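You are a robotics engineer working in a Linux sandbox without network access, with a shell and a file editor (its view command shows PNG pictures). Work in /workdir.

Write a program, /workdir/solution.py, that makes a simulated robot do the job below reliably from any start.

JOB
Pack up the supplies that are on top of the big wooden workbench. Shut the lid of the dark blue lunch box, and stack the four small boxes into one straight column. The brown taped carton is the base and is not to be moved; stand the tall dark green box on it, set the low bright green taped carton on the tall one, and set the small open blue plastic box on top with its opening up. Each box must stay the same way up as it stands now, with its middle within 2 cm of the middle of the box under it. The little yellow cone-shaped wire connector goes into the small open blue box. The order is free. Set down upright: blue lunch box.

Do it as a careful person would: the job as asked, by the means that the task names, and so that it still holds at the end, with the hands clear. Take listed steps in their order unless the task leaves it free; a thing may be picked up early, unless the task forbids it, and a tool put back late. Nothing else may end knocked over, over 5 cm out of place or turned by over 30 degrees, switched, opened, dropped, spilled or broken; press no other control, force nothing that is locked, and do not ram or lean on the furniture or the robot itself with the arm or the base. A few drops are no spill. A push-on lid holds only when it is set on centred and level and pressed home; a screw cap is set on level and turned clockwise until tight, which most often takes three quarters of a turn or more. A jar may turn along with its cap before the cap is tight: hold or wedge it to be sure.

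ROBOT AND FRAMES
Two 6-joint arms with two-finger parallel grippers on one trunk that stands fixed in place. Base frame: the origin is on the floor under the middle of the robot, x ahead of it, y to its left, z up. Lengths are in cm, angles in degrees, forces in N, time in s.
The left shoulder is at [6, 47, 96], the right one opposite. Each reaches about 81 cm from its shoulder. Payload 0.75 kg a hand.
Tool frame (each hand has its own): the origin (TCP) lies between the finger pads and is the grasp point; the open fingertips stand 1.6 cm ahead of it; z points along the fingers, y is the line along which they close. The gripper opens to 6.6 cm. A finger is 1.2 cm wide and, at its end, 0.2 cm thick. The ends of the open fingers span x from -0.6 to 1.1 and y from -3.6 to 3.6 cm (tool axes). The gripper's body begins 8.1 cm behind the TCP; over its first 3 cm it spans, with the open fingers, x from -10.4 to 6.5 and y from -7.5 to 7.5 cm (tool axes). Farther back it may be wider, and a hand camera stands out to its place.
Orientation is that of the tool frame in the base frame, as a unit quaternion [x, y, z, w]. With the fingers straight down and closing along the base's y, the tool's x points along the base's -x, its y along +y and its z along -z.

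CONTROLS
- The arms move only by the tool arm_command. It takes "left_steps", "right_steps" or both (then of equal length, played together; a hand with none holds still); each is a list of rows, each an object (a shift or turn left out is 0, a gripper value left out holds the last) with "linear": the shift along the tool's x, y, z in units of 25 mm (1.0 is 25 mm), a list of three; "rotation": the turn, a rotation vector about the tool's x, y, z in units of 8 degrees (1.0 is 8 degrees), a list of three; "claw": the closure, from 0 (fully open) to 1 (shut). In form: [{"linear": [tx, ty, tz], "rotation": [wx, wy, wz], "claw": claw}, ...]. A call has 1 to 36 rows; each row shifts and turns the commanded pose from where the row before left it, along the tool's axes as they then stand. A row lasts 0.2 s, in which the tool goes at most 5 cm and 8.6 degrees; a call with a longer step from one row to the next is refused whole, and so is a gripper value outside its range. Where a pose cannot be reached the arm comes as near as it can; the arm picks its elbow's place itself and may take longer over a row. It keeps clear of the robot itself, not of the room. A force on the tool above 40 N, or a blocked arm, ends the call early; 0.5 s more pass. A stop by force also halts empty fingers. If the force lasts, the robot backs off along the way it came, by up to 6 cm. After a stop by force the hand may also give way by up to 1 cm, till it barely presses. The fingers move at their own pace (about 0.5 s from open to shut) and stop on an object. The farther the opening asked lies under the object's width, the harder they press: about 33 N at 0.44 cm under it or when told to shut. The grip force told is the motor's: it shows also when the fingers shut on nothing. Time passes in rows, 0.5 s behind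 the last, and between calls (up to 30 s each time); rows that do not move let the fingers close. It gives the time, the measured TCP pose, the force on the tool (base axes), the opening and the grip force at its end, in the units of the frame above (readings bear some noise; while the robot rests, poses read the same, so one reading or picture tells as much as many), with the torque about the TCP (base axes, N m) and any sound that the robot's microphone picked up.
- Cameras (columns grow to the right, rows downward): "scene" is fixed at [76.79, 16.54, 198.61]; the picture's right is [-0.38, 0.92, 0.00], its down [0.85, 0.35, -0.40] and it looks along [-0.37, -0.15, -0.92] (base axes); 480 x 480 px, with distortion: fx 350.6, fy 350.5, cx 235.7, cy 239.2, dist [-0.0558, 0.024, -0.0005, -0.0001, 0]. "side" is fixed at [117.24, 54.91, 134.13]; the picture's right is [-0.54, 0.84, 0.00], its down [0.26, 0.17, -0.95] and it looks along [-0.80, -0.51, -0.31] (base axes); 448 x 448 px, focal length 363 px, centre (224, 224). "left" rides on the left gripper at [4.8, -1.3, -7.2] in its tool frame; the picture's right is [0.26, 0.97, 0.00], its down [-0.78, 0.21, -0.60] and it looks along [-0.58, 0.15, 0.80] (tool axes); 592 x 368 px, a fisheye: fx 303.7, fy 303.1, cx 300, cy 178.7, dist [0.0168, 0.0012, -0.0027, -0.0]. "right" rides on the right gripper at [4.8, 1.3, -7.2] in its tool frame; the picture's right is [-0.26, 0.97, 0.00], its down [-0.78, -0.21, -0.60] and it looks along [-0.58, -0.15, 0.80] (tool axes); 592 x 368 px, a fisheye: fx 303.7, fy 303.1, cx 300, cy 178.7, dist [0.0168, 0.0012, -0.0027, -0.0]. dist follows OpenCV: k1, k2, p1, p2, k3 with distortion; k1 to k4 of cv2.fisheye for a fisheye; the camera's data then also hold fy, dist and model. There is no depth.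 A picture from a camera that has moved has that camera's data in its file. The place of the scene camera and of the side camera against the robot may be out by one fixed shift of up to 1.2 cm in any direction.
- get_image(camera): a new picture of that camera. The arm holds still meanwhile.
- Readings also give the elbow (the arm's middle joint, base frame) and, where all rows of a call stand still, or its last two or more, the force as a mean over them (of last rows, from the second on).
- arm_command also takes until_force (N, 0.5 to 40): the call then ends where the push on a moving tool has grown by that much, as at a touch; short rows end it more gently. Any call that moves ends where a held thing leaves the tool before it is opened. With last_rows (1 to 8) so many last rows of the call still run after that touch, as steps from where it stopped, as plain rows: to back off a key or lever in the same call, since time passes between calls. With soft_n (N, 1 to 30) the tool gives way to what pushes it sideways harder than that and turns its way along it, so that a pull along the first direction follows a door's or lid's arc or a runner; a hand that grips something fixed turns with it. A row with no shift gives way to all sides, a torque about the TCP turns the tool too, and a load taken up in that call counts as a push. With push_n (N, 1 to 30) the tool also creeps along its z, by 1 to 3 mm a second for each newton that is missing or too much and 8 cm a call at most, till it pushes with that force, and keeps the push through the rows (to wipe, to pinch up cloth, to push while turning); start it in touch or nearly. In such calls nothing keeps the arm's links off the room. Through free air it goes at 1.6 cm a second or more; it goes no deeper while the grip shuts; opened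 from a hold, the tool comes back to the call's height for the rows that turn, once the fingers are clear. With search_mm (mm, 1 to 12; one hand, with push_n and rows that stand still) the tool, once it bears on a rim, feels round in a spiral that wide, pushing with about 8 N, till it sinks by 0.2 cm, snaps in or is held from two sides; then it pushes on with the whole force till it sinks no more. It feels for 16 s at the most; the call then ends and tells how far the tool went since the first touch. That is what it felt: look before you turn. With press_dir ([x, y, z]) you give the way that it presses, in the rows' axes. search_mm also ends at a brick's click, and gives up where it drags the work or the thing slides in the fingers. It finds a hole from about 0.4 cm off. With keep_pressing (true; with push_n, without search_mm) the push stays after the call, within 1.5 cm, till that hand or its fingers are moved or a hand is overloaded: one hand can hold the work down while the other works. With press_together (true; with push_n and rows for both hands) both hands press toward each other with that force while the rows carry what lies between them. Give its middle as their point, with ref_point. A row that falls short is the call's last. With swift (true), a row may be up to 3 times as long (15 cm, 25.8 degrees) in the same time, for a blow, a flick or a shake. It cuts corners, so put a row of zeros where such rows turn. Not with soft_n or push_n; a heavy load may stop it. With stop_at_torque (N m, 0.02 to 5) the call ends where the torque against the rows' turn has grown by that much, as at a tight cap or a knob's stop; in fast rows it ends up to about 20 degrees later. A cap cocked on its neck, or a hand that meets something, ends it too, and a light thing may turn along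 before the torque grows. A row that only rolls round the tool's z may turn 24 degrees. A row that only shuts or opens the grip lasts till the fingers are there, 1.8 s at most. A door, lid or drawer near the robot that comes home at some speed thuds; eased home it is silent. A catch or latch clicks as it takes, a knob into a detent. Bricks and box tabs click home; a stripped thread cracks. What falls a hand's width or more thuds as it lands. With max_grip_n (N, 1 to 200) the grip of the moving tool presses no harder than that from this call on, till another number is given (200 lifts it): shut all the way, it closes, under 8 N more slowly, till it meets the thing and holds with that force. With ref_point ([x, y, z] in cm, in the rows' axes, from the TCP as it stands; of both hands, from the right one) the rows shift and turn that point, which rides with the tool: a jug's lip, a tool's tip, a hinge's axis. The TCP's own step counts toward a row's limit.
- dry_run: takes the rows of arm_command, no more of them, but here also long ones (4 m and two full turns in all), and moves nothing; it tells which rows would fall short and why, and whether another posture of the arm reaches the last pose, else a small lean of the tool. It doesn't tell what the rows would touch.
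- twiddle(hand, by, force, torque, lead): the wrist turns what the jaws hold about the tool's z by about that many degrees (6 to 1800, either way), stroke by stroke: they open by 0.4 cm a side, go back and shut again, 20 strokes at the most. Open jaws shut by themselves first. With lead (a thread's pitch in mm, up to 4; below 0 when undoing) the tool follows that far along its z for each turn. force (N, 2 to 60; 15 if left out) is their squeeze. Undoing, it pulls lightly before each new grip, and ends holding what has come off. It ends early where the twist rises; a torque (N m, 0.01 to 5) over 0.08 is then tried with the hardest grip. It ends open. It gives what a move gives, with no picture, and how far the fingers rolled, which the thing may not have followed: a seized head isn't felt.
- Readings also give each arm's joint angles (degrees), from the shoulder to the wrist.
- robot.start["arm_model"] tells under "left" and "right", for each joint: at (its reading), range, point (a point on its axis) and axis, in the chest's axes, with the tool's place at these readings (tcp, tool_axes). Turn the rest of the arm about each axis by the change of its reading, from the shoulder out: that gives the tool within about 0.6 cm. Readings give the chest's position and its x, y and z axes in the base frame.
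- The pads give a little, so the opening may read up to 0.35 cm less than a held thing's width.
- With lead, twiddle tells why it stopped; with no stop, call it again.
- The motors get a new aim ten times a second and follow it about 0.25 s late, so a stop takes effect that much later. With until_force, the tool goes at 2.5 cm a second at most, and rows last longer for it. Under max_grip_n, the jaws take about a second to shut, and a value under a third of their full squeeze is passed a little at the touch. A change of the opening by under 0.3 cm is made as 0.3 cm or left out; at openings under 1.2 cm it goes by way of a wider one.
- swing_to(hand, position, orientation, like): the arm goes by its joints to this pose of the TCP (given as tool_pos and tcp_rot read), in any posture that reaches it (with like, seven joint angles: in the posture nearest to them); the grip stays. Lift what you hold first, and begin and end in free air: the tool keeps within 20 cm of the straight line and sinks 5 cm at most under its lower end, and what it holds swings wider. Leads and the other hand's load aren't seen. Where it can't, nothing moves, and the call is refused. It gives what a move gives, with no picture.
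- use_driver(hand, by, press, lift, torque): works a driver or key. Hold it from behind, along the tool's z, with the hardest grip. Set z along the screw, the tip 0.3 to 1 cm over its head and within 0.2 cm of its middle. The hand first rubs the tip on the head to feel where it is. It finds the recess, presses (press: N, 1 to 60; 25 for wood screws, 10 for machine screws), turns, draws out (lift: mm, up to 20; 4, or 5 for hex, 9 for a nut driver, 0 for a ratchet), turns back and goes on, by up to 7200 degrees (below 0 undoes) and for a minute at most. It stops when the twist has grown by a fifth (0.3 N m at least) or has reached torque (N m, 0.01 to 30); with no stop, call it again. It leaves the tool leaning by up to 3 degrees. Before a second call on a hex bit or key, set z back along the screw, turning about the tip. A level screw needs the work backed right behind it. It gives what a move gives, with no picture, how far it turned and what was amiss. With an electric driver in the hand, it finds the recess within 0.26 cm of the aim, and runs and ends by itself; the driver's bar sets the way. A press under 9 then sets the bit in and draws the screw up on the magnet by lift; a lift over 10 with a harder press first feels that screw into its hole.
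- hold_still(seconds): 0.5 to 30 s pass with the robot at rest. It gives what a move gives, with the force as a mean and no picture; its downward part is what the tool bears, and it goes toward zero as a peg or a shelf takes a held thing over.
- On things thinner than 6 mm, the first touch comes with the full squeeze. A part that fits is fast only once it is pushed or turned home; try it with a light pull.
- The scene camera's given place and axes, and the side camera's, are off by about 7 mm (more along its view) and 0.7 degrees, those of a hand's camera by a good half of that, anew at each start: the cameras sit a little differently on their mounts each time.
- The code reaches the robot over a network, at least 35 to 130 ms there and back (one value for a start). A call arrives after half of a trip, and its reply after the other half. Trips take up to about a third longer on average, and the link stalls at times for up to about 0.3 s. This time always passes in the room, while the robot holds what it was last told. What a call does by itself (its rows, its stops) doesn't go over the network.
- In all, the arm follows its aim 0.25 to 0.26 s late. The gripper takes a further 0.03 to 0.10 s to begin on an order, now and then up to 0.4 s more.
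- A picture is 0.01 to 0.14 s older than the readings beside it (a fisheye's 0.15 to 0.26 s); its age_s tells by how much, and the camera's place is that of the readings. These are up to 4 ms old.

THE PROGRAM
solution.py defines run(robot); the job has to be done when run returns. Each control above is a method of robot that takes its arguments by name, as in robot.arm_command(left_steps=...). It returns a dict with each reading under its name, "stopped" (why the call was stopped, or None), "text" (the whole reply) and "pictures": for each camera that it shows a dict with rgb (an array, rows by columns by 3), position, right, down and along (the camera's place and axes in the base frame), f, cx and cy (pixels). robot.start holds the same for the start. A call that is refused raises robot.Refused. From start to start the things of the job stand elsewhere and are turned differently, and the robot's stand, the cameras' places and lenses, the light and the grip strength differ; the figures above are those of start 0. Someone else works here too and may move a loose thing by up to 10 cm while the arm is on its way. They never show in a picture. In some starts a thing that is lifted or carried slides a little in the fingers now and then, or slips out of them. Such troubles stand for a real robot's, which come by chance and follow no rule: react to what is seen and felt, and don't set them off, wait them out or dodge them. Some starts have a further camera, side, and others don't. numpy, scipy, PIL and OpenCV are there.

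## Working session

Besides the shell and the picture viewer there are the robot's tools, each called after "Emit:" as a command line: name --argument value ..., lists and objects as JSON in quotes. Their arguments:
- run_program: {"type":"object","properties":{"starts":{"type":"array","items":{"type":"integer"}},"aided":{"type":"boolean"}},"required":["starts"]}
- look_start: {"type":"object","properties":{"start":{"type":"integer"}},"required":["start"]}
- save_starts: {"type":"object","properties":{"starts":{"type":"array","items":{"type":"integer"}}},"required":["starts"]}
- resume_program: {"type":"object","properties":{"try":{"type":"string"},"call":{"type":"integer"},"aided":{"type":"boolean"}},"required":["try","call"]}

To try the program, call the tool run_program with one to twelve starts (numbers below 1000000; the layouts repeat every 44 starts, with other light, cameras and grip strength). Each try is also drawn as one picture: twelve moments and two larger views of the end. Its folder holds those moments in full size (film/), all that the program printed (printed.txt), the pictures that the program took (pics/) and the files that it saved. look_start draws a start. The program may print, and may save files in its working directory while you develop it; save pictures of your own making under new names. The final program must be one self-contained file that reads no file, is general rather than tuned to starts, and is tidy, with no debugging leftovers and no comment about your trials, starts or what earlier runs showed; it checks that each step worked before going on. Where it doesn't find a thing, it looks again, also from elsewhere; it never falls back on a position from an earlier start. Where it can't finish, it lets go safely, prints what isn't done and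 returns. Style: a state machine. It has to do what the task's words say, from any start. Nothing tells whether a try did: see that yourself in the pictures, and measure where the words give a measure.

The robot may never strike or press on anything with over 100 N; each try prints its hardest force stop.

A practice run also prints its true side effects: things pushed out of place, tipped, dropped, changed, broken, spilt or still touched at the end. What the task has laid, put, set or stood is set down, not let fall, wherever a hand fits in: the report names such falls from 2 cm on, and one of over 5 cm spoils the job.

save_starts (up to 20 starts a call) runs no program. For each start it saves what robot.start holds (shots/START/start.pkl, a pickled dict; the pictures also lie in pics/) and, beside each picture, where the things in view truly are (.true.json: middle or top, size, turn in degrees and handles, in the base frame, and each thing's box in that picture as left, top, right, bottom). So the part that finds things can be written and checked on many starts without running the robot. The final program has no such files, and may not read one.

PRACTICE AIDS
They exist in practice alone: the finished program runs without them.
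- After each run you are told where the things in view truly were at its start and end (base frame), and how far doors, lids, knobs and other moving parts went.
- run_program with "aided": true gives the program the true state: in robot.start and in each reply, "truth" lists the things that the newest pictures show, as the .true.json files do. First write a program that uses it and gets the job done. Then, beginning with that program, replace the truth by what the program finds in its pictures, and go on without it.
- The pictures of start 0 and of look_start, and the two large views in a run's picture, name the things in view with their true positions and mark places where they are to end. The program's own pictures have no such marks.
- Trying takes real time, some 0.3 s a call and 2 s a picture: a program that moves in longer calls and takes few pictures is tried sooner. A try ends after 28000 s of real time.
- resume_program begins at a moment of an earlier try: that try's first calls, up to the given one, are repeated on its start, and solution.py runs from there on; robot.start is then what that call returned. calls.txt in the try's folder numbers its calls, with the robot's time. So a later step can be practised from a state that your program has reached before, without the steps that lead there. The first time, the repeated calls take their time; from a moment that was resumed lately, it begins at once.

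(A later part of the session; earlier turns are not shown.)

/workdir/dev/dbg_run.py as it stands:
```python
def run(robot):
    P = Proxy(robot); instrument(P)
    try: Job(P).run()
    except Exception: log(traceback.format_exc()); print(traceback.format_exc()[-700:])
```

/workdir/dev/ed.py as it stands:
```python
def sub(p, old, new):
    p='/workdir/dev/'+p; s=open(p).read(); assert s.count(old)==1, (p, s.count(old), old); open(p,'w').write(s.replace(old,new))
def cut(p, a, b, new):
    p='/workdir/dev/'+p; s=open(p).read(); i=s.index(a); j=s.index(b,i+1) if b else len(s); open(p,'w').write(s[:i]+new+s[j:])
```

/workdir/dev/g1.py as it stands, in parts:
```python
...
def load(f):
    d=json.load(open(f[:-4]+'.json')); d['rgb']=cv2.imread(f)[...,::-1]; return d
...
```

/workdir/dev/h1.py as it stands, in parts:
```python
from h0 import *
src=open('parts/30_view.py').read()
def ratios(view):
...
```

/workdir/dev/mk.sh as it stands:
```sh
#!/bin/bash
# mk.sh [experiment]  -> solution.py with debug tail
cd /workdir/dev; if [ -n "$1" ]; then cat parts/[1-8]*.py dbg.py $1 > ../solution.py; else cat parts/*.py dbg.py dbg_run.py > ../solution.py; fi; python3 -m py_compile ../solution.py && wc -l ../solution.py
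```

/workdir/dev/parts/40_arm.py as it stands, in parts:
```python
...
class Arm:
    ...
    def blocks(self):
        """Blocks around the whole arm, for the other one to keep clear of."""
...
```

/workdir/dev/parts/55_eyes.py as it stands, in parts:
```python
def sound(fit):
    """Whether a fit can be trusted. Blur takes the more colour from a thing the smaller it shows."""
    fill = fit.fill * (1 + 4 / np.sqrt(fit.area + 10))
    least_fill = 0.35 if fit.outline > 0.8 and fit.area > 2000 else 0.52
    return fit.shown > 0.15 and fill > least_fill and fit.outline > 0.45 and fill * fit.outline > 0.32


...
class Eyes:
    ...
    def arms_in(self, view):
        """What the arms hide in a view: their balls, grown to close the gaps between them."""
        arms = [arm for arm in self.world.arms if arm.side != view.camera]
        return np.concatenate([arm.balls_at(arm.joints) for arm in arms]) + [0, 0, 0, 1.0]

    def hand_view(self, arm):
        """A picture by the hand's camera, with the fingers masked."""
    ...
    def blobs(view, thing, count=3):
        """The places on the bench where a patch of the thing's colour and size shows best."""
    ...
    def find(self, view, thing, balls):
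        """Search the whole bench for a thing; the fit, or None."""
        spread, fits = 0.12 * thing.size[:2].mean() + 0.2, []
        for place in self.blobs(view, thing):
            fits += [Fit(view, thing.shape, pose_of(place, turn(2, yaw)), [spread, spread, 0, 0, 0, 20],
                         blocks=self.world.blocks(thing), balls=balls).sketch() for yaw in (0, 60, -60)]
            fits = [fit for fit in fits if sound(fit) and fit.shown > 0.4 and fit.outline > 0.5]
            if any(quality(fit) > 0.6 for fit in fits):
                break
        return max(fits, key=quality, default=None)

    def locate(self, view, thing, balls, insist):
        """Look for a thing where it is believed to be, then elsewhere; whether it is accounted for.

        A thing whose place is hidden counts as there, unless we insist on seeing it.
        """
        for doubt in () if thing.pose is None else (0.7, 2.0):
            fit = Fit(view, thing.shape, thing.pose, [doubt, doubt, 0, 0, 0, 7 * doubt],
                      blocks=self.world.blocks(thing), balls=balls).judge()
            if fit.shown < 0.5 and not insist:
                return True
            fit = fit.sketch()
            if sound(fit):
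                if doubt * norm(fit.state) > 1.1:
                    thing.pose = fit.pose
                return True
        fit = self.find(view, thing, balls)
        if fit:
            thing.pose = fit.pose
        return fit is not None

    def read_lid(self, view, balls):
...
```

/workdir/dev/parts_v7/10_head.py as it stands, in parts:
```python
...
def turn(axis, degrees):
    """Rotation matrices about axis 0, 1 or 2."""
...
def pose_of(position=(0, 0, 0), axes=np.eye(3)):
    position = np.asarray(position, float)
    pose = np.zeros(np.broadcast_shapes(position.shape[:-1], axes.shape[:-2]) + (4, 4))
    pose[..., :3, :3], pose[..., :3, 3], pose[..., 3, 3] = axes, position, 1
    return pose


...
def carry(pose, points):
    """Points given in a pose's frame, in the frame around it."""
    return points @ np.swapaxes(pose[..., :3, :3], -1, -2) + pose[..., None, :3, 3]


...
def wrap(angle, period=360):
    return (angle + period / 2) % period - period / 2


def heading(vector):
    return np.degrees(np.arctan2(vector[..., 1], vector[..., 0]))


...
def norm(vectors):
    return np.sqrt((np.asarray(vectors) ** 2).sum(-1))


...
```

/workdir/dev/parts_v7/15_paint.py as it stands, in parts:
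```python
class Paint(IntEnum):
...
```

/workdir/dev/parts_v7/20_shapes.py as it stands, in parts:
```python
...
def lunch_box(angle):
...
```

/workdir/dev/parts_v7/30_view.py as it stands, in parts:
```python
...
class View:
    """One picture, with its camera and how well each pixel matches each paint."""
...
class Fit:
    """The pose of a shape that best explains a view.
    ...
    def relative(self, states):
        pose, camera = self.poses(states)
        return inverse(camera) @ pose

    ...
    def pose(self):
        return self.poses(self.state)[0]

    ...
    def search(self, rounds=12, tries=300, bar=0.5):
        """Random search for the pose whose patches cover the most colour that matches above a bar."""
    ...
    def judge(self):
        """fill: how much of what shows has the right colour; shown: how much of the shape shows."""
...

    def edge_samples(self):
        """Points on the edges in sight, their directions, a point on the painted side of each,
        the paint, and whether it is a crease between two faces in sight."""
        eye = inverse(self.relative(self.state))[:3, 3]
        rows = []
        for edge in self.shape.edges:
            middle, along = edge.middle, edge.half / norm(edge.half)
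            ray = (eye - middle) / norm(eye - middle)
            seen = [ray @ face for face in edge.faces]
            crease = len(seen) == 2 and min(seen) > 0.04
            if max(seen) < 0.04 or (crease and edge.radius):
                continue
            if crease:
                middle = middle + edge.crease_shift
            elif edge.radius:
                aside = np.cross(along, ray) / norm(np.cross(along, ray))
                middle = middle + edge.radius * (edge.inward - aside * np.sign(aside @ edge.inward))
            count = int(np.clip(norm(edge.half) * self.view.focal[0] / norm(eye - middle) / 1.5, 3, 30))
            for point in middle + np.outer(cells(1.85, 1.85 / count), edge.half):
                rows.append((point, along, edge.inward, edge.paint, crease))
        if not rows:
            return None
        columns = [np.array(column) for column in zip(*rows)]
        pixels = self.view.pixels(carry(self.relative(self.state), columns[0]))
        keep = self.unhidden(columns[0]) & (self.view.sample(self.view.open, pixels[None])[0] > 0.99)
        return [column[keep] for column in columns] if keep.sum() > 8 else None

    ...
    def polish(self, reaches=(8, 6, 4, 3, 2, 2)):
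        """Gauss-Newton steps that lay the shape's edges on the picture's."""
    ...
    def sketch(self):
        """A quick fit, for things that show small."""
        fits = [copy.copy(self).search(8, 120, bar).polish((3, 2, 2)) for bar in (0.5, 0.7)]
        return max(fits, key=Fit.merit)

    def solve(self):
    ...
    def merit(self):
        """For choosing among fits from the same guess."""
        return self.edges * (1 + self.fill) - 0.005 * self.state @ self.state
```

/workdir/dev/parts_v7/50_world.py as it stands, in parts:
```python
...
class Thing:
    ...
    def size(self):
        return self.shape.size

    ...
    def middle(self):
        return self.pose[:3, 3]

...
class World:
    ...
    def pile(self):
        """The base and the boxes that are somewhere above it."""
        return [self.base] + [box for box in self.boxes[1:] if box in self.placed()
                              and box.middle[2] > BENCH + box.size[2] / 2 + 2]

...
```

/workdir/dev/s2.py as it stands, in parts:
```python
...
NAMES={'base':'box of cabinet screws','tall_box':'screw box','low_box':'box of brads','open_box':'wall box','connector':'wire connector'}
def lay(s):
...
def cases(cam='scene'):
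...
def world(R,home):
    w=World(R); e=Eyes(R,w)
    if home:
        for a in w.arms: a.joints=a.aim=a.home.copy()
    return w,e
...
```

```bash
cd /workdir/dev; cp -r parts parts_v8; python3 - <<'E'
from ed import *
sub('parts/30_view.py','''        fits = [copy.copy(self).search(8, 120, bar).polish((3, 2, 2)) for bar in (0.5, 0.7)]
        return max(fits, key=Fit.merit)
''','''        fits = [copy.copy(self).search(8, 120, bar).polish((3, 2, 2)) for bar in (0.5, 0.7)]
        return max(*fits, copy.copy(self).polish((4, 3, 2, 2)), key=Fit.merit)
''')
sub('parts/30_view.py','''    def edge_samples(self):
''','''    def purity(self, paints):
        """How much of the shape's picture has these very paints, without allowance for gloss."""
        pixels = self.view.pixels(carry(self.relative(self.state), self.shape.points))
        outline = cv2.convexHull(np.clip(pixels, -999, 9999).astype(np.int32))
        inside = cv2.fillConvexPoly(np.zeros_like(self.view.open), outline, 1) * self.view.open
        return (self.view.matches[paints].max(0) * inside).sum() / (inside.sum() * self.shown + 1)

    def edge_samples(self):
''')
E
cat > s5.py <<'E'
from s2 import *
k,n=int(sys.argv[1]),int(sys.argv[2]); out=[]
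for cam in ('scene','side','left','right'):
  for i,(name,s,R,p,home) in enumerate(cases(cam)):
    if i%n!=k or (cam!='scene' and i>=70): continue
    w,e=world(R,home); T=lay(s); v=View(p,cam); balls=e.arms_in(v)
    if cam in('left','right'):
        arm=w.arms[cam=='right']; e.picture=lambda c:v; v=e.hand_view(arm)
    for key,nm in NAMES.items(): getattr(w,key).pose=tp(T[nm])
    w.lunch_box.pose=pose_of(T['lunch box']['centre'])
    for key in list(NAMES)+['lunch_box']:
        t=getattr(w,key)
        if cam=='scene' and i%3 and key!='tall_box': continue
        spread=0.12*t.size[:2].mean()+.2
        for b,place in enumerate(e.blobs(v,t)):
            fs=[Fit(v,t.shape,pose_of(place,turn(2,yaw)),[spread,spread,0,0,0,20],blocks=w.blocks(t),balls=balls).sketch() for yaw in (0,60,-60)]
            fs=[f for f in fs if sound(f) and f.shown>.4 and f.outline>.5]
            if not fs: continue
            f=max(fs,key=quality); d=f.pose[:2,3]-t.middle[:2]; dy=wrap(heading(f.pose[:3,0])-heading(t.pose[:3,0]),180)
            out.append((cam,key,name,b,f.pose[0,3],f.pose[1,3],norm(d),dy,f.fill,f.outline,f.purity(t.paints),f.shown))
    pickle.dump(out,open(f'cand{k}.pkl','wb'))
E
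export OMP_NUM_THREADS=1 OPENBLAS_NUM_THREADS=1; (python3 s5.py 0 2 &  python3 s5.py 1 2; wait)
```

```text
Still running in the background as job /tmp/bash_jobs.1000/93f21d28ecdc (pid 3938).
```

```bash
cd /workdir/dev; cat > s6.py <<'E'
import pickle,numpy as np
o=pickle.load(open('cand0.pkl','rb'))+pickle.load(open('cand1.pkl','rb'))
fmt=lambda r:'   %-5s %-9s %-13s b%d at %5.1f %5.1f d%4.1f dy%4.0f fill%.2f out%.2f pure%.2f sh%.2f'%r
for cams in (('scene',),('side',),('left','right')):
  for key in ('lunch_box','base','tall_box','low_box','open_box','connector'):
    a=[r for r in o if r[0] in cams and r[1]==key]; g=[r for r in a if r[6]<7]; b=[r for r in a if r[6]>=7]
    print(cams,key,'good',len(g),np.percentile([r[10] for r in g],[0,5,50]).round(2) if g else '','bad',len(b),np.percentile([r[10] for r in b],[50,95,100]).round(2) if b else '')
    for r in sorted(b,key=lambda r:-r[10])[:3]: print(fmt(r))
E
python3 s6.py; ps aux | grep s5.py | head -3
```

```text
('scene',) lunch_box good 115 [0.85 0.86 0.9 ] bad 0 
('scene',) base good 59 [0.56 0.65 0.75] bad 0 
('scene',) tall_box good 154 [0.55 0.59 0.69] bad 75 [0.26 0.71 0.74]
   scene tall_box  8             b1 at  43.0  -2.4 d19.2 dy -61 fill0.76 out0.53 pure0.74 sh0.93
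   scene tall_box  1024          b1 at  42.9  -1.6 d31.0 dy -62 fill0.79 out0.52 pure0.74 sh1.00
   scene tall_box  58            b2 at  39.7  -6.3 d10.3 dy -20 fill0.76 out0.52 pure0.73 sh1.00
('scene',) low_box good 70 [0.26 0.32 0.42] bad 0 
('scene',) open_box good 57 [0.76 0.77 0.82] bad 0 
('scene',) connector good 44 [0.2  0.29 0.44] bad 0 
('side',) lunch_box good 168 [0.58 0.72 0.88] bad 1 [0.75 0.75 0.75]
   side  lunch_box 22            b2 at  52.7 -52.0 d10.2 dy   5 fill0.87 out0.53 pure0.75 sh0.66
('side',) base good 141 [0.42 0.5  0.83] bad 3 [0.7  0.76 0.77]
   side  base      47            b2 at  40.9 -66.8 d67.4 dy -61 fill0.68 out0.63 pure0.77 sh0.91
   side  base      31            b1 at  42.3 -64.0 d60.9 dy -46 fill0.67 out0.52 pure0.70 sh0.83
   side  base      36            b2 at  38.6 -61.4 d65.0 dy -59 fill0.66 out0.57 pure0.69 sh0.74
('side',) tall_box good 125 [0.38 0.41 0.75] bad 29 [0.67 0.8  0.91]
   side  tall_box  1021          b0 at  55.5  -1.7 d 7.1 dy  58 fill0.92 out0.69 pure0.91 sh0.77
   side  tall_box  11            b2 at  56.1  -2.3 d 7.7 dy  63 fill0.84 out0.56 pure0.82 sh0.75
   side  tall_box  8             b0 at  55.5 -11.6 d 7.4 dy  61 fill0.81 out0.63 pure0.77 sh0.88
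('side',) low_box good 154 [0.25 0.38 0.63] bad 0 
('side',) open_box good 176 [0.47 0.82 0.93] bad 3 [0.64 0.87 0.9 ]
   side  open_box  33            b2 at  46.3  37.6 d10.0 dy -40 fill0.94 out0.60 pure0.90 sh1.00
   side  open_box  28            b2 at  44.8  35.9 d10.1 dy   0 fill0.69 out0.55 pure0.64 sh1.00
   side  open_box  16            b1 at  62.9  35.3 d 7.6 dy  -6 fill0.62 out0.51 pure0.59 sh1.00
('side',) connector good 90 [0.41 0.52 0.74] bad 0 
('left', 'right') lunch_box good 1 [2.37 2.37 2.37] bad 0 
('left', 'right') base good 66 [0.58 0.59 0.93] bad 9 [0.76 0.87 0.91]
   left  base      52            b0 at  41.9  14.8 d20.5 dy -40 fill0.65 out0.54 pure0.91 sh0.75
   left  base      45            b2 at  77.9  65.4 d69.1 dy  52 fill0.83 out0.51 pure0.80 sh1.00
   left  base      1             b2 at  76.7  64.8 d68.0 dy  62 fill0.79 out0.54 pure0.77 sh1.00
('left', 'right') tall_box good 56 [0.55 0.57 0.68] bad 0 
('left', 'right') low_box good 42 [0.29 0.32 0.5 ] bad 1 [0.92 0.92 0.92]
   left  low_box   35            b0 at  47.0  10.7 d 7.7 dy   5 fill0.70 out0.56 pure0.92 sh0.60
('left', 'right') open_box good 96 [0.83 0.86 0.95] bad 2 [1.64 1.66 1.67]
   left  open_box  56            b1 at  68.8  43.6 d 7.2 dy -84 fill0.90 out0.87 pure1.67 sh0.53
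   left  open_box  1019          b2 at  64.3  35.0 d 7.0 dy  88 fill0.97 out0.79 pure1.61 sh0.60
('left', 'right') connector good 20 [0.64 0.66 0.81] bad 0 
agent     4283  0.0  0.0   4320  2692 ?        S    06:07   0:00 grep s5.py
```

```bash
kill -- -$(cat /tmp/bash_jobs.1000/93f21d28ecdc/pid); cd /workdir/dev; python3 - <<'E'
from ed import *
cut('parts/30_view.py','    def purity(self, paints):','    def edge_samples(self):','''    def is_grey(self):
        """Whether the fill is mostly owed to the allowance for gloss, which grey metal passes for."""
        matt = copy.copy(self)
        matt.shape = copy.copy(self.shape)
        matt.shape.paints = np.where(self.shape.paints == Paint.GLOSSY_DARK, Paint.DARK, self.shape.paints)
        return matt.judge().fill < 0.55 * self.fill

''')
sub('parts/55_eyes.py','''            fits = [fit for fit in fits if sound(fit) and fit.shown > 0.4 and fit.outline > 0.5]
''','''            fits = [fit for fit in fits
                    if sound(fit) and fit.shown > 0.4 and fit.outline > 0.5 and not fit.is_grey()]
''')
sub('parts/55_eyes.py','''        A thing whose place is hidden counts as there, unless we insist on seeing it.
        """
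''','''        A thing whose place is hidden counts as there, unless we insist on seeing it.
        After repeated failures the whole bench is searched for a clearly better match.
        """
''')
sub('parts/55_eyes.py','''            if sound(fit):
                if doubt * norm(fit.state) > 1.1:
                    thing.pose = fit.pose
                return True
''','''            if sound(fit):
                doubted = self.world.setbacks > 1 and thing not in self.world.pile[1:]
                rival = doubted and self.find(view, thing, balls)
                if rival and rival.merit() > fit.merit() + 0.3:
                    thing.pose = rival.pose
                elif doubt * norm(fit.state) > 1.1:
                    thing.pose = fit.pose
                return True
''')
E
export OMP_NUM_THREADS=1 OPENBLAS_NUM_THREADS=1; timeout 100 python3 s1.py | cut -c1-220 | grep 013; (python3 s2.py 0 2 > o0.txt &  python3 s2.py 1 2 > o1.txt; wait); cat o0.txt o1.txt | cut -c1-200
```

```text
013 [] [('lunc', array([ 52.14, -28.31]), -1), ('brow', array([47.29,  6.12]), 58), ('tall', array([46.85, -5.13]), 0), ('brig', array([50.84, 17.25]), 0), ('open', array([48.1 , 42.49]), -2), ('wire', array([54.41, 35.9
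013 [] [('lunc', array([ 52.13, -28.25]), 0), ('brow', array([47.29,  6.12]), 58), ('tall', array([46.85, -5.13]), 0), ('brig', array([50.83, 17.25]), 0), ('open', array([48.1 , 42.49]), -2), ('wire', array([54.41, 35.9 
013 [] [('lunc', array([ 52.1 , -28.18]), 0), ('brow', array([47.29,  6.12]), 58), ('tall', array([46.85, -5.13]), 0), ('brig', array([50.83, 17.25]), 0), ('open', array([48.1 , 42.49]), -2), ('wire', array([54.41, 35.9 
26 ['base WRONG at [57.14  0.86] d[-4.66  1.46] yaw0', 'tall_box WRONG at [ 60.43 -11.48] d[-4.37  1.32] yaw-2', 'low_box WRONG at [54.92 13.19] d[-4.88  1.49] yaw-0', 'open_box WRONG at [52.16 29.72]
66 cases, cpu mean 6.2 max 8.1
053_start175 ['connector MISSING']
66 cases, cpu mean 6.5 max 9.8
```

```bash
cd /workdir/dev; cat parts/*.py > final_v3.py; awk 'length>110' final_v3.py | wc -l; ./mk.sh; cat lg.sh
```

```text
0
2311 ../solution.py
#!/bin/bash
# compact log of a run
grep "==\|!!!\|watch\|FAIL\|click\|max_grip\|Error\|stopped" /workdir/runs/$1/log.txt | grep -v "PLAN\|SURVEY\|== place\|===== PICK\|^  #.*stopped in" | cut -c1-${2:-200}
```

Emit:
run_program --starts '[156,176,177,178,179,180,181,182,183,184,185,186]'

```text
start 156: the program ran to its end; ended at 488 s after 217 calls; force stops 0; side effects: none; picture: runs/056_start156/film.png
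truly, at the start (base frame, cm): lunch box lid middle [42.8, -29.0, 101.0], turned to 105.0 degrees (shut 0.0, open 105.0); screw box middle [48.9, -5.5, 97.5], turned 0.0 degrees; box of cabinet screws middle [49.4, 5.8, 93.0], turned -122.0 degrees; box of brads middle [53.1, 17.0, 92.0], turned 0.0 degrees; wall box middle [50.6, 42.1, 93.5], turned 0.0 degrees; wire connector middle [56.8, 35.6, 91.2], turned -36.0 degrees; lunch box middle [54.0, -29.0, 92.1], turned 90.0 degrees
truly, at the end (base frame, cm): lunch box lid middle [54.4, -29.0, 96.7], turned to -0.0 degrees (shut 0.0, open 105.0); screw box middle [49.5, 5.8, 103.5], turned 58.0 degrees; box of cabinet screws middle [49.4, 5.8, 93.0], turned -122.0 degrees; box of brads middle [49.4, 6.4, 112.9], turned -85.0 degrees; wall box middle [49.3, 6.6, 118.4], turned -48.0 degrees; wire connector middle [51.8, 5.4, 115.9], turned -178.0 degrees; lunch box middle [54.2, -29.0, 92.2], turned 90.0 degrees
truly, parts that move: lunch box lid turns from 0 (shut) to 105 (open) degrees: 105 at the start, -0 to 105 on the way, -0 at the end; hanging cleat first screw slides from 0 (shut) to 18 (open) mm: 0 at the start, 0 to 0 on the way, 0 at the end; hanging cleat second screw slides from 0 (shut) to 18 (open) mm: 0 at the start, 0 to 0 on the way, 0 at the end
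The job is done.

start 176: the program ran to its end; ended at 632 s after 353 calls; force stops 0; side effects: none; picture: runs/056_start176/film.png
truly, at the start (base frame, cm): lunch box lid middle [42.8, -39.0, 101.0], turned to 105.0 degrees (shut 0.0, open 105.0); screw box middle [49.0, -18.6, 97.5], turned 0.0 degrees; box of cabinet screws middle [64.9, -6.8, 93.0], turned -127.0 degrees; box of brads middle [66.4, 12.7, 92.0], turned 0.0 degrees; wall box middle [60.7, 43.8, 93.5], turned 0.0 degrees; wire connector middle [62.1, 24.6, 91.2], turned 125.0 degrees
truly, at the end (base frame, cm): lunch box lid middle [54.1, -39.1, 96.7], turned to -0.0 degrees (shut 0.0, open 105.0); screw box middle [64.9, -7.0, 103.5], turned 45.0 degrees; box of cabinet screws middle [64.9, -6.8, 93.0], turned -127.0 degrees; box of brads middle [64.8, -7.0, 113.0], turned -149.0 degrees; wall box middle [64.9, -7.1, 118.5], turned -148.0 degrees; wire connector middle [62.3, -8.0, 116.0], turned -57.0 degrees; lunch box middle [53.8, -39.1, 92.2], turned 90.0 degrees
truly, parts that move: lunch box lid turns from 0 (shut) to 105 (open) degrees: 105 at the start, -0 to 105 on the way, -0 at the end; hanging cleat second screw slides from 0 (shut) to 18 (open) mm: 0 at the start, 0 to 0 on the way, 0 at the end; heat gun switch turns from 0 (shut) to 50 (open) degrees: -0 at the start, -0 to -0 on the way, -0 at the end; voltage pen power button slides from 0 (shut) to 3 (open) mm: -0 at the start, -0 to -0 on the way, -0 at the end
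The job is done.

start 177: the program ran to its end; ended at 492 s after 266 calls; force stops 0; side effects: none; picture: runs/056_start177/film.png
truly, at the start (base frame, cm): lunch box lid middle [42.8, -39.0, 101.0], turned to 105.0 degrees (shut 0.0, open 105.0); screw box middle [64.2, -8.0, 97.5], turned 0.0 degrees; box of cabinet screws middle [51.0, 1.8, 93.0], turned 46.0 degrees; box of brads middle [50.3, 21.8, 92.0], turned 0.0 degrees; wall box middle [55.3, 29.2, 93.5], turned 0.0 degrees; wire connector middle [65.2, 20.6, 91.2], turned 71.0 degrees
truly, at the end (base frame, cm): lunch box lid middle [54.1, -39.0, 96.7], turned to -0.0 degrees (shut 0.0, open 105.0); screw box middle [51.0, 1.5, 103.5], turned 31.0 degrees; box of cabinet screws middle [51.0, 1.8, 93.0], turned 46.0 degrees; box of brads middle [51.0, 1.3, 113.0], turned -14.0 degrees; wall box middle [51.1, 1.5, 118.5], turned -36.0 degrees; wire connector middle [49.8, 1.3, 116.0], turned -42.0 degrees; lunch box middle [53.8, -39.0, 92.2], turned 90.0 degrees
truly, parts that move: lunch box lid turns from 0 (shut) to 105 (open) degrees: 105 at the start, -0 to 105 on the way, -0 at the end; hanging cleat first screw slides from 0 (shut) to 18 (open) mm: 0 at the start, 0 to 0 on the way, 0 at the end; hanging cleat second screw slides from 0 (shut) to 18 (open) mm: 0 at the start, 0 to 0 on the way, 0 at the end; voltage pen power button slides from 0 (shut) to 3 (open) mm: -0 at the start, -0 to -0 on the way, -0 at the end; heat gun switch turns from 0 (shut) to 50 (open) degrees: -0 at the start, -0 to -0 on the way, -0 at the end
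The job is done.

start 178: the program ran to its end; ended at 485 s after 267 calls; force stops 0; side effects: none; picture: runs/056_start178/film.png
truly, at the start (base frame, cm): lunch box lid middle [42.8, -39.0, 101.0], turned to 105.0 degrees (shut 0.0, open 105.0); screw box middle [64.0, -22.9, 97.5], turned 0.0 degrees; box of cabinet screws middle [50.0, 2.3, 93.0], turned -33.0 degrees; box of brads middle [61.4, 16.5, 92.0], turned 0.0 degrees; wall box middle [64.9, 39.6, 93.5], turned 0.0 degrees; wire connector middle [62.4, 31.1, 91.2], turned -78.0 degrees
truly, at the end (base frame, cm): lunch box lid middle [54.3, -38.9, 96.7], turned to -0.0 degrees (shut 0.0, open 105.0); screw box middle [50.0, 2.1, 103.5], turned 13.0 degrees; box of cabinet screws middle [50.0, 2.3, 93.0], turned -33.0 degrees; box of brads middle [50.0, 2.3, 113.0], turned -17.0 degrees; wall box middle [49.9, 2.4, 118.5], turned -33.0 degrees; wire connector middle [52.9, 2.1, 116.6], turned 175.0 degrees; lunch box middle [54.1, -38.9, 92.2], turned 90.0 degrees
truly, parts that move: lunch box lid turns from 0 (shut) to 105 (open) degrees: 105 at the start, -0 to 105 on the way, -0 at the end; hanging cleat first screw slides from 0 (shut) to 18 (open) mm: 0 at the start, 0 to 0 on the way, 0 at the end; hanging cleat second screw slides from 0 (shut) to 18 (open) mm: 0 at the start, 0 to 0 on the way, 0 at the end; heat gun switch turns from 0 (shut) to 50 (open) degrees: -0 at the start, -0 to -0 on the way, -0 at the end; voltage pen power button slides from 0 (shut) to 3 (open) mm: -0 at the start, -0 to -0 on the way, -0 at the end
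PICK: the bright green carton does not show in front of the fingers
The job is done.

start 179: the program ran to its end; ended at 525 s after 296 calls; force stops 0; side effects: none; picture: runs/056_start179/film.png
truly, at the start (base frame, cm): lunch box lid middle [42.8, -39.0, 101.0], turned to 105.0 degrees (shut 0.0, open 105.0); screw box middle [64.8, -17.7, 97.5], turned 0.0 degrees; box of cabinet screws middle [58.1, -1.7, 93.0], turned -125.0 degrees; box of brads middle [65.8, 16.8, 92.0], turned 0.0 degrees; wall box middle [57.3, 30.6, 93.5], turned 0.0 degrees; wire connector middle [46.9, 12.1, 91.2], turned -42.0 degrees
truly, at the end (base frame, cm): lunch box lid middle [54.5, -38.9, 96.7], turned to -0.0 degrees (shut 0.0, open 105.0); screw box middle [57.9, -1.8, 103.5], turned 56.0 degrees; box of cabinet screws middle [58.1, -1.7, 93.0], turned -125.0 degrees; box of brads middle [58.0, -1.6, 113.0], turned -42.0 degrees; wall box middle [57.8, -1.6, 118.5], turned -42.0 degrees; wire connector middle [59.0, -3.8, 116.0], turned 37.0 degrees; lunch box middle [54.2, -38.9, 92.2], turned 90.0 degrees
truly, parts that move: lunch box lid turns from 0 (shut) to 105 (open) degrees: 105 at the start, -0 to 105 on the way, -0 at the end; hanging cleat first screw slides from 0 (shut) to 18 (open) mm: 0 at the start, 0 to 0 on the way, 0 at the end; hanging cleat second screw slides from 0 (shut) to 18 (open) mm: 0 at the start, 0 to 0 on the way, 0 at the end
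The job is done.

start 180: the program ran to its end; ended at 721 s after 374 calls; force stops 0; side effects: none; picture: runs/056_start180/film.png
truly, at the start (base frame, cm): lunch box lid middle [42.8, -39.0, 101.0], turned to 105.0 degrees (shut 0.0, open 105.0); screw box middle [63.9, -10.2, 97.5], turned 0.0 degrees; box of cabinet screws middle [52.0, -11.8, 93.0], turned -118.0 degrees; box of brads middle [60.8, 7.6, 92.0], turned 0.0 degrees; wall box middle [66.8, 34.6, 93.5], turned 0.0 degrees; wire connector middle [65.2, 20.4, 91.2], turned 21.0 degrees
truly, at the end (base frame, cm): lunch box lid middle [54.2, -39.1, 96.7], turned to -0.0 degrees (shut 0.0, open 105.0); screw box middle [51.7, -11.5, 103.5], turned 61.0 degrees; box of cabinet screws middle [52.0, -11.8, 93.0], turned -118.0 degrees; box of brads middle [51.6, -11.6, 113.0], turned 61.0 degrees; wall box middle [52.0, -11.9, 118.5], turned 61.0 degrees; wire connector middle [51.6, -11.3, 116.0], turned 50.0 degrees; lunch box middle [54.0, -39.1, 92.2], turned 90.0 degrees
truly, parts that move: lunch box lid turns from 0 (shut) to 105 (open) degrees: 105 at the start, -0 to 105 on the way, -0 at the end; hanging cleat first screw slides from 0 (shut) to 18 (open) mm: 0 at the start, 0 to 0 on the way, 0 at the end; hanging cleat second screw slides from 0 (shut) to 18 (open) mm: 0 at the start, 0 to 0 on the way, 0 at the end; heat gun switch turns from 0 (shut) to 50 (open) degrees: -0 at the start, -0 to -0 on the way, -0 at the end
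The job is done.

start 181: the program ran to its end; ended at 816 s after 456 calls; force stops 0; side effects: none; picture: runs/056_start181/film.png
truly, at the start (base frame, cm): lunch box lid middle [47.8, -34.0, 101.0], turned to 105.0 degrees (shut 0.0, open 105.0); screw box middle [58.5, -3.6, 97.5], turned 0.0 degrees; box of cabinet screws middle [57.4, 7.9, 93.0], turned 112.0 degrees; box of brads middle [69.3, 9.7, 92.0], turned 0.0 degrees; wall box middle [66.7, 42.8, 93.5], turned 0.0 degrees; wire connector middle [58.8, 26.2, 91.2], turned 49.0 degrees; lunch box middle [59.0, -34.0, 92.1], turned 90.0 degrees
truly, at the end (base frame, cm): lunch box lid middle [59.3, -34.0, 96.7], turned to -0.0 degrees (shut 0.0, open 105.0); screw box middle [57.5, 8.0, 103.5], turned 44.0 degrees; box of cabinet screws middle [57.4, 7.9, 93.0], turned 112.0 degrees; box of brads middle [57.6, 8.2, 113.0], turned -23.0 degrees; wall box middle [57.3, 8.2, 118.5], turned -25.0 degrees; wire connector middle [59.8, 7.6, 116.0], turned 43.0 degrees
truly, parts that move: lunch box lid turns from 0 (shut) to 105 (open) degrees: 105 at the start, -0 to 105 on the way, -0 at the end; hanging cleat first screw slides from 0 (shut) to 18 (open) mm: 0 at the start, 0 to 0 on the way, 0 at the end; hanging cleat second screw slides from 0 (shut) to 18 (open) mm: 0 at the start, 0 to 0 on the way, 0 at the end; heat gun switch turns from 0 (shut) to 50 (open) degrees: -0 at the start, -0 to -0 on the way, -0 at the end
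PICK: the wire connector does not show in front of the fingers
The job is done.

start 182: the program ran to its end; ended at 632 s after 352 calls; force stops 0; side effects: none; picture: runs/056_start182/film.png
truly, at the start (base frame, cm): lunch box lid middle [42.8, -49.0, 101.0], turned to 105.0 degrees (shut 0.0, open 105.0); screw box middle [48.3, -26.8, 97.5], turned 0.0 degrees; box of cabinet screws middle [61.7, -14.1, 93.0], turned -121.0 degrees; box of brads middle [59.5, -1.6, 92.0], turned 0.0 degrees; wall box middle [57.8, 29.9, 93.5], turned 0.0 degrees; wire connector middle [51.0, 10.0, 91.2], turned 176.0 degrees; lunch box middle [54.0, -49.0, 92.1], turned 90.0 degrees
truly, at the end (base frame, cm): lunch box lid middle [54.0, -49.0, 96.7], turned to -0.0 degrees (shut 0.0, open 105.0); screw box middle [61.5, -14.0, 103.5], turned 61.0 degrees; box of cabinet screws middle [61.7, -14.1, 93.0], turned -121.0 degrees; box of brads middle [61.7, -14.4, 113.0], turned 55.0 degrees; wall box middle [61.7, -14.6, 118.5], turned -141.0 degrees; wire connector middle [60.8, -14.7, 116.6], turned 178.0 degrees; lunch box middle [53.7, -49.0, 92.2], turned 90.0 degrees
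truly, parts that move: lunch box lid turns from 0 (shut) to 105 (open) degrees: 105 at the start, -0 to 105 on the way, -0 at the end; hanging cleat second screw slides from 0 (shut) to 18 (open) mm: 0 at the start, 0 to 0 on the way, 0 at the end; hanging cleat first screw slides from 0 (shut) to 18 (open) mm: 0 at the start, 0 to 0 on the way, 0 at the end
PICK: the wire connector does not show in front of the fingers
The job is done.

start 183: the program ran to its end; ended at 475 s after 243 calls; force stops 1, the hardest at 40 N; side effects: none; picture: runs/056_start183/film.png
truly, at the start (base frame, cm): lunch box lid middle [42.8, -39.0, 101.0], turned to 105.0 degrees (shut 0.0, open 105.0); screw box middle [62.2, -20.8, 97.5], turned 0.0 degrees; box of cabinet screws middle [59.4, -1.7, 93.0], turned -163.0 degrees; box of brads middle [48.4, 15.1, 92.0], turned 0.0 degrees; wall box middle [59.1, 39.7, 93.5], turned 0.0 degrees; wire connector middle [59.3, 18.3, 91.2], turned -75.0 degrees; lunch box middle [54.0, -39.0, 92.1], turned 90.0 degrees
truly, at the end (base frame, cm): lunch box lid middle [53.9, -39.1, 96.7], turned to -0.0 degrees (shut 0.0, open 105.0); screw box middle [59.3, -1.9, 103.5], turned 25.0 degrees; box of cabinet screws middle [59.4, -1.7, 93.0], turned -163.0 degrees; box of brads middle [59.5, -1.6, 113.0], turned -42.0 degrees; wall box middle [59.7, -1.5, 118.5], turned -43.0 degrees; wire connector middle [59.9, -2.0, 116.6], turned -167.0 degrees; lunch box middle [53.7, -39.1, 92.2], turned 90.0 degrees
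truly, parts that move: lunch box lid turns from 0 (shut) to 105 (open) degrees: 105 at the start, 0 to 105 on the way, -0 at the end; hanging cleat second screw slides from 0 (shut) to 18 (open) mm: 0 at the start, 0 to 0 on the way, 0 at the end; heat gun switch turns from 0 (shut) to 50 (open) degrees: -0 at the start, -0 to -0 on the way, -0 at the end; hanging cleat first screw slides from 0 (shut) to 18 (open) mm: 0 at the start, 0 to 0 on the way, 0 at the end
The job is done.

start 184: the program ran to its end; ended at 502 s after 285 calls; force stops 0; side effects: none; picture: runs/056_start184/film.png
truly, at the start (base frame, cm): lunch box lid middle [42.8, -34.0, 101.0], turned to 105.0 degrees (shut 0.0, open 105.0); screw box middle [53.3, -18.7, 97.5], turned 0.0 degrees; box of cabinet screws middle [50.5, -3.8, 93.0], turned -51.0 degrees; box of brads middle [55.1, 12.5, 92.0], turned 0.0 degrees; wall box middle [65.5, 44.8, 93.5], turned 0.0 degrees; wire connector middle [62.2, 22.6, 91.2], turned -86.0 degrees; lunch box middle [54.0, -34.0, 92.1], turned 90.0 degrees
truly, at the end (base frame, cm): lunch box lid middle [54.0, -34.0, 96.7], turned to -0.0 degrees (shut 0.0, open 105.0); screw box middle [50.4, -3.6, 103.5], turned 92.0 degrees; box of cabinet screws middle [50.5, -3.8, 93.0], turned -51.0 degrees; box of brads middle [50.4, -3.4, 113.0], turned -58.0 degrees; wall box middle [50.5, -3.2, 118.5], turned -58.0 degrees; wire connector middle [52.1, -5.2, 116.6], turned -164.0 degrees; lunch box middle [53.7, -34.0, 92.2], turned 90.0 degrees
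truly, parts that move: lunch box lid turns from 0 (shut) to 105 (open) degrees: 105 at the start, -0 to 105 on the way, -0 at the end; hanging cleat second screw slides from 0 (shut) to 18 (open) mm: 0 at the start, 0 to 0 on the way, 0 at the end; heat gun switch turns from 0 (shut) to 50 (open) degrees: -0 at the start, -0 to -0 on the way, -0 at the end; hanging cleat first screw slides from 0 (shut) to 18 (open) mm: 0 at the start, 0 to 0 on the way, 0 at the end
The job is done.

start 185: the program ran to its end; ended at 506 s after 308 calls; force stops 2, the hardest at 40 N; side effects: none; picture: runs/056_start185/film.png
truly, at the start (base frame, cm): lunch box lid middle [42.8, -39.0, 101.0], turned to 105.0 degrees (shut 0.0, open 105.0); screw box middle [52.0, -7.9, 97.5], turned 0.0 degrees; box of cabinet screws middle [62.1, 0.7, 93.0], turned -95.0 degrees; box of brads middle [49.6, 13.7, 92.0], turned 0.0 degrees; wall box middle [66.7, 36.5, 93.5], turned 0.0 degrees; wire connector middle [59.4, 19.4, 91.2], turned -47.0 degrees; lunch box middle [54.0, -39.0, 92.1], turned 90.0 degrees
truly, at the end (base frame, cm): lunch box lid middle [54.2, -39.0, 96.7], turned to -0.0 degrees (shut 0.0, open 105.0); screw box middle [61.9, 0.5, 103.5], turned 54.0 degrees; box of cabinet screws middle [62.1, 0.7, 93.0], turned -95.0 degrees; box of brads middle [62.1, 1.0, 113.0], turned -42.0 degrees; wall box middle [62.1, 1.1, 118.5], turned -43.0 degrees; wire connector middle [62.7, 0.6, 116.0], turned -61.0 degrees; lunch box middle [54.0, -39.0, 92.2], turned 90.0 degrees
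truly, parts that move: lunch box lid turns from 0 (shut) to 105 (open) degrees: 105 at the start, -0 to 105 on the way, -0 at the end; hanging cleat first screw slides from 0 (shut) to 18 (open) mm: 0 at the start, 0 to 0 on the way, 0 at the end; hanging cleat second screw slides from 0 (shut) to 18 (open) mm: 0 at the start, 0 to 0 on the way, 0 at the end; heat gun switch turns from 0 (shut) to 50 (open) degrees: -0 at the start, -0 to -0 on the way, -0 at the end
The job is done.

start 186: the program ran to its end; ended at 516 s after 272 calls; force stops 0; side effects: none; picture: runs/056_start186/film.png
truly, at the start (base frame, cm): lunch box lid middle [47.8, -34.0, 101.0], turned to 105.0 degrees (shut 0.0, open 105.0); screw box middle [62.6, -18.0, 97.5], turned 0.0 degrees; box of cabinet screws middle [62.2, 2.0, 93.0], turned -46.0 degrees; box of brads middle [62.7, 18.9, 92.0], turned 0.0 degrees; wall box middle [69.1, 45.7, 93.5], turned 0.0 degrees; wire connector middle [57.3, 36.7, 91.2], turned -49.0 degrees; lunch box middle [59.0, -34.0, 92.1], turned 90.0 degrees
truly, at the end (base frame, cm): lunch box lid middle [59.4, -33.9, 96.7], turned to -0.0 degrees (shut 0.0, open 105.0); screw box middle [62.0, 2.0, 103.5], turned 30.0 degrees; box of cabinet screws middle [62.2, 2.0, 93.0], turned -46.0 degrees; box of brads middle [62.1, 2.4, 113.0], turned -37.0 degrees; wall box middle [62.0, 2.4, 118.5], turned -38.0 degrees; wire connector middle [64.7, 1.4, 116.0], turned -134.0 degrees
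truly, parts that move: lunch box lid turns from 0 (shut) to 105 (open) degrees: 105 at the start, -0 to 105 on the way, -0 at the end; hanging cleat first screw slides from 0 (shut) to 18 (open) mm: 0 at the start, 0 to 0 on the way, 0 at the end; hanging cleat second screw slides from 0 (shut) to 18 (open) mm: 0 at the start, 0 to 0 on the way, 0 at the end; heat gun switch turns from 0 (shut) to 50 (open) degrees: -0 at the start, -0 to -0 on the way, -0 at the end
The job is done.
```

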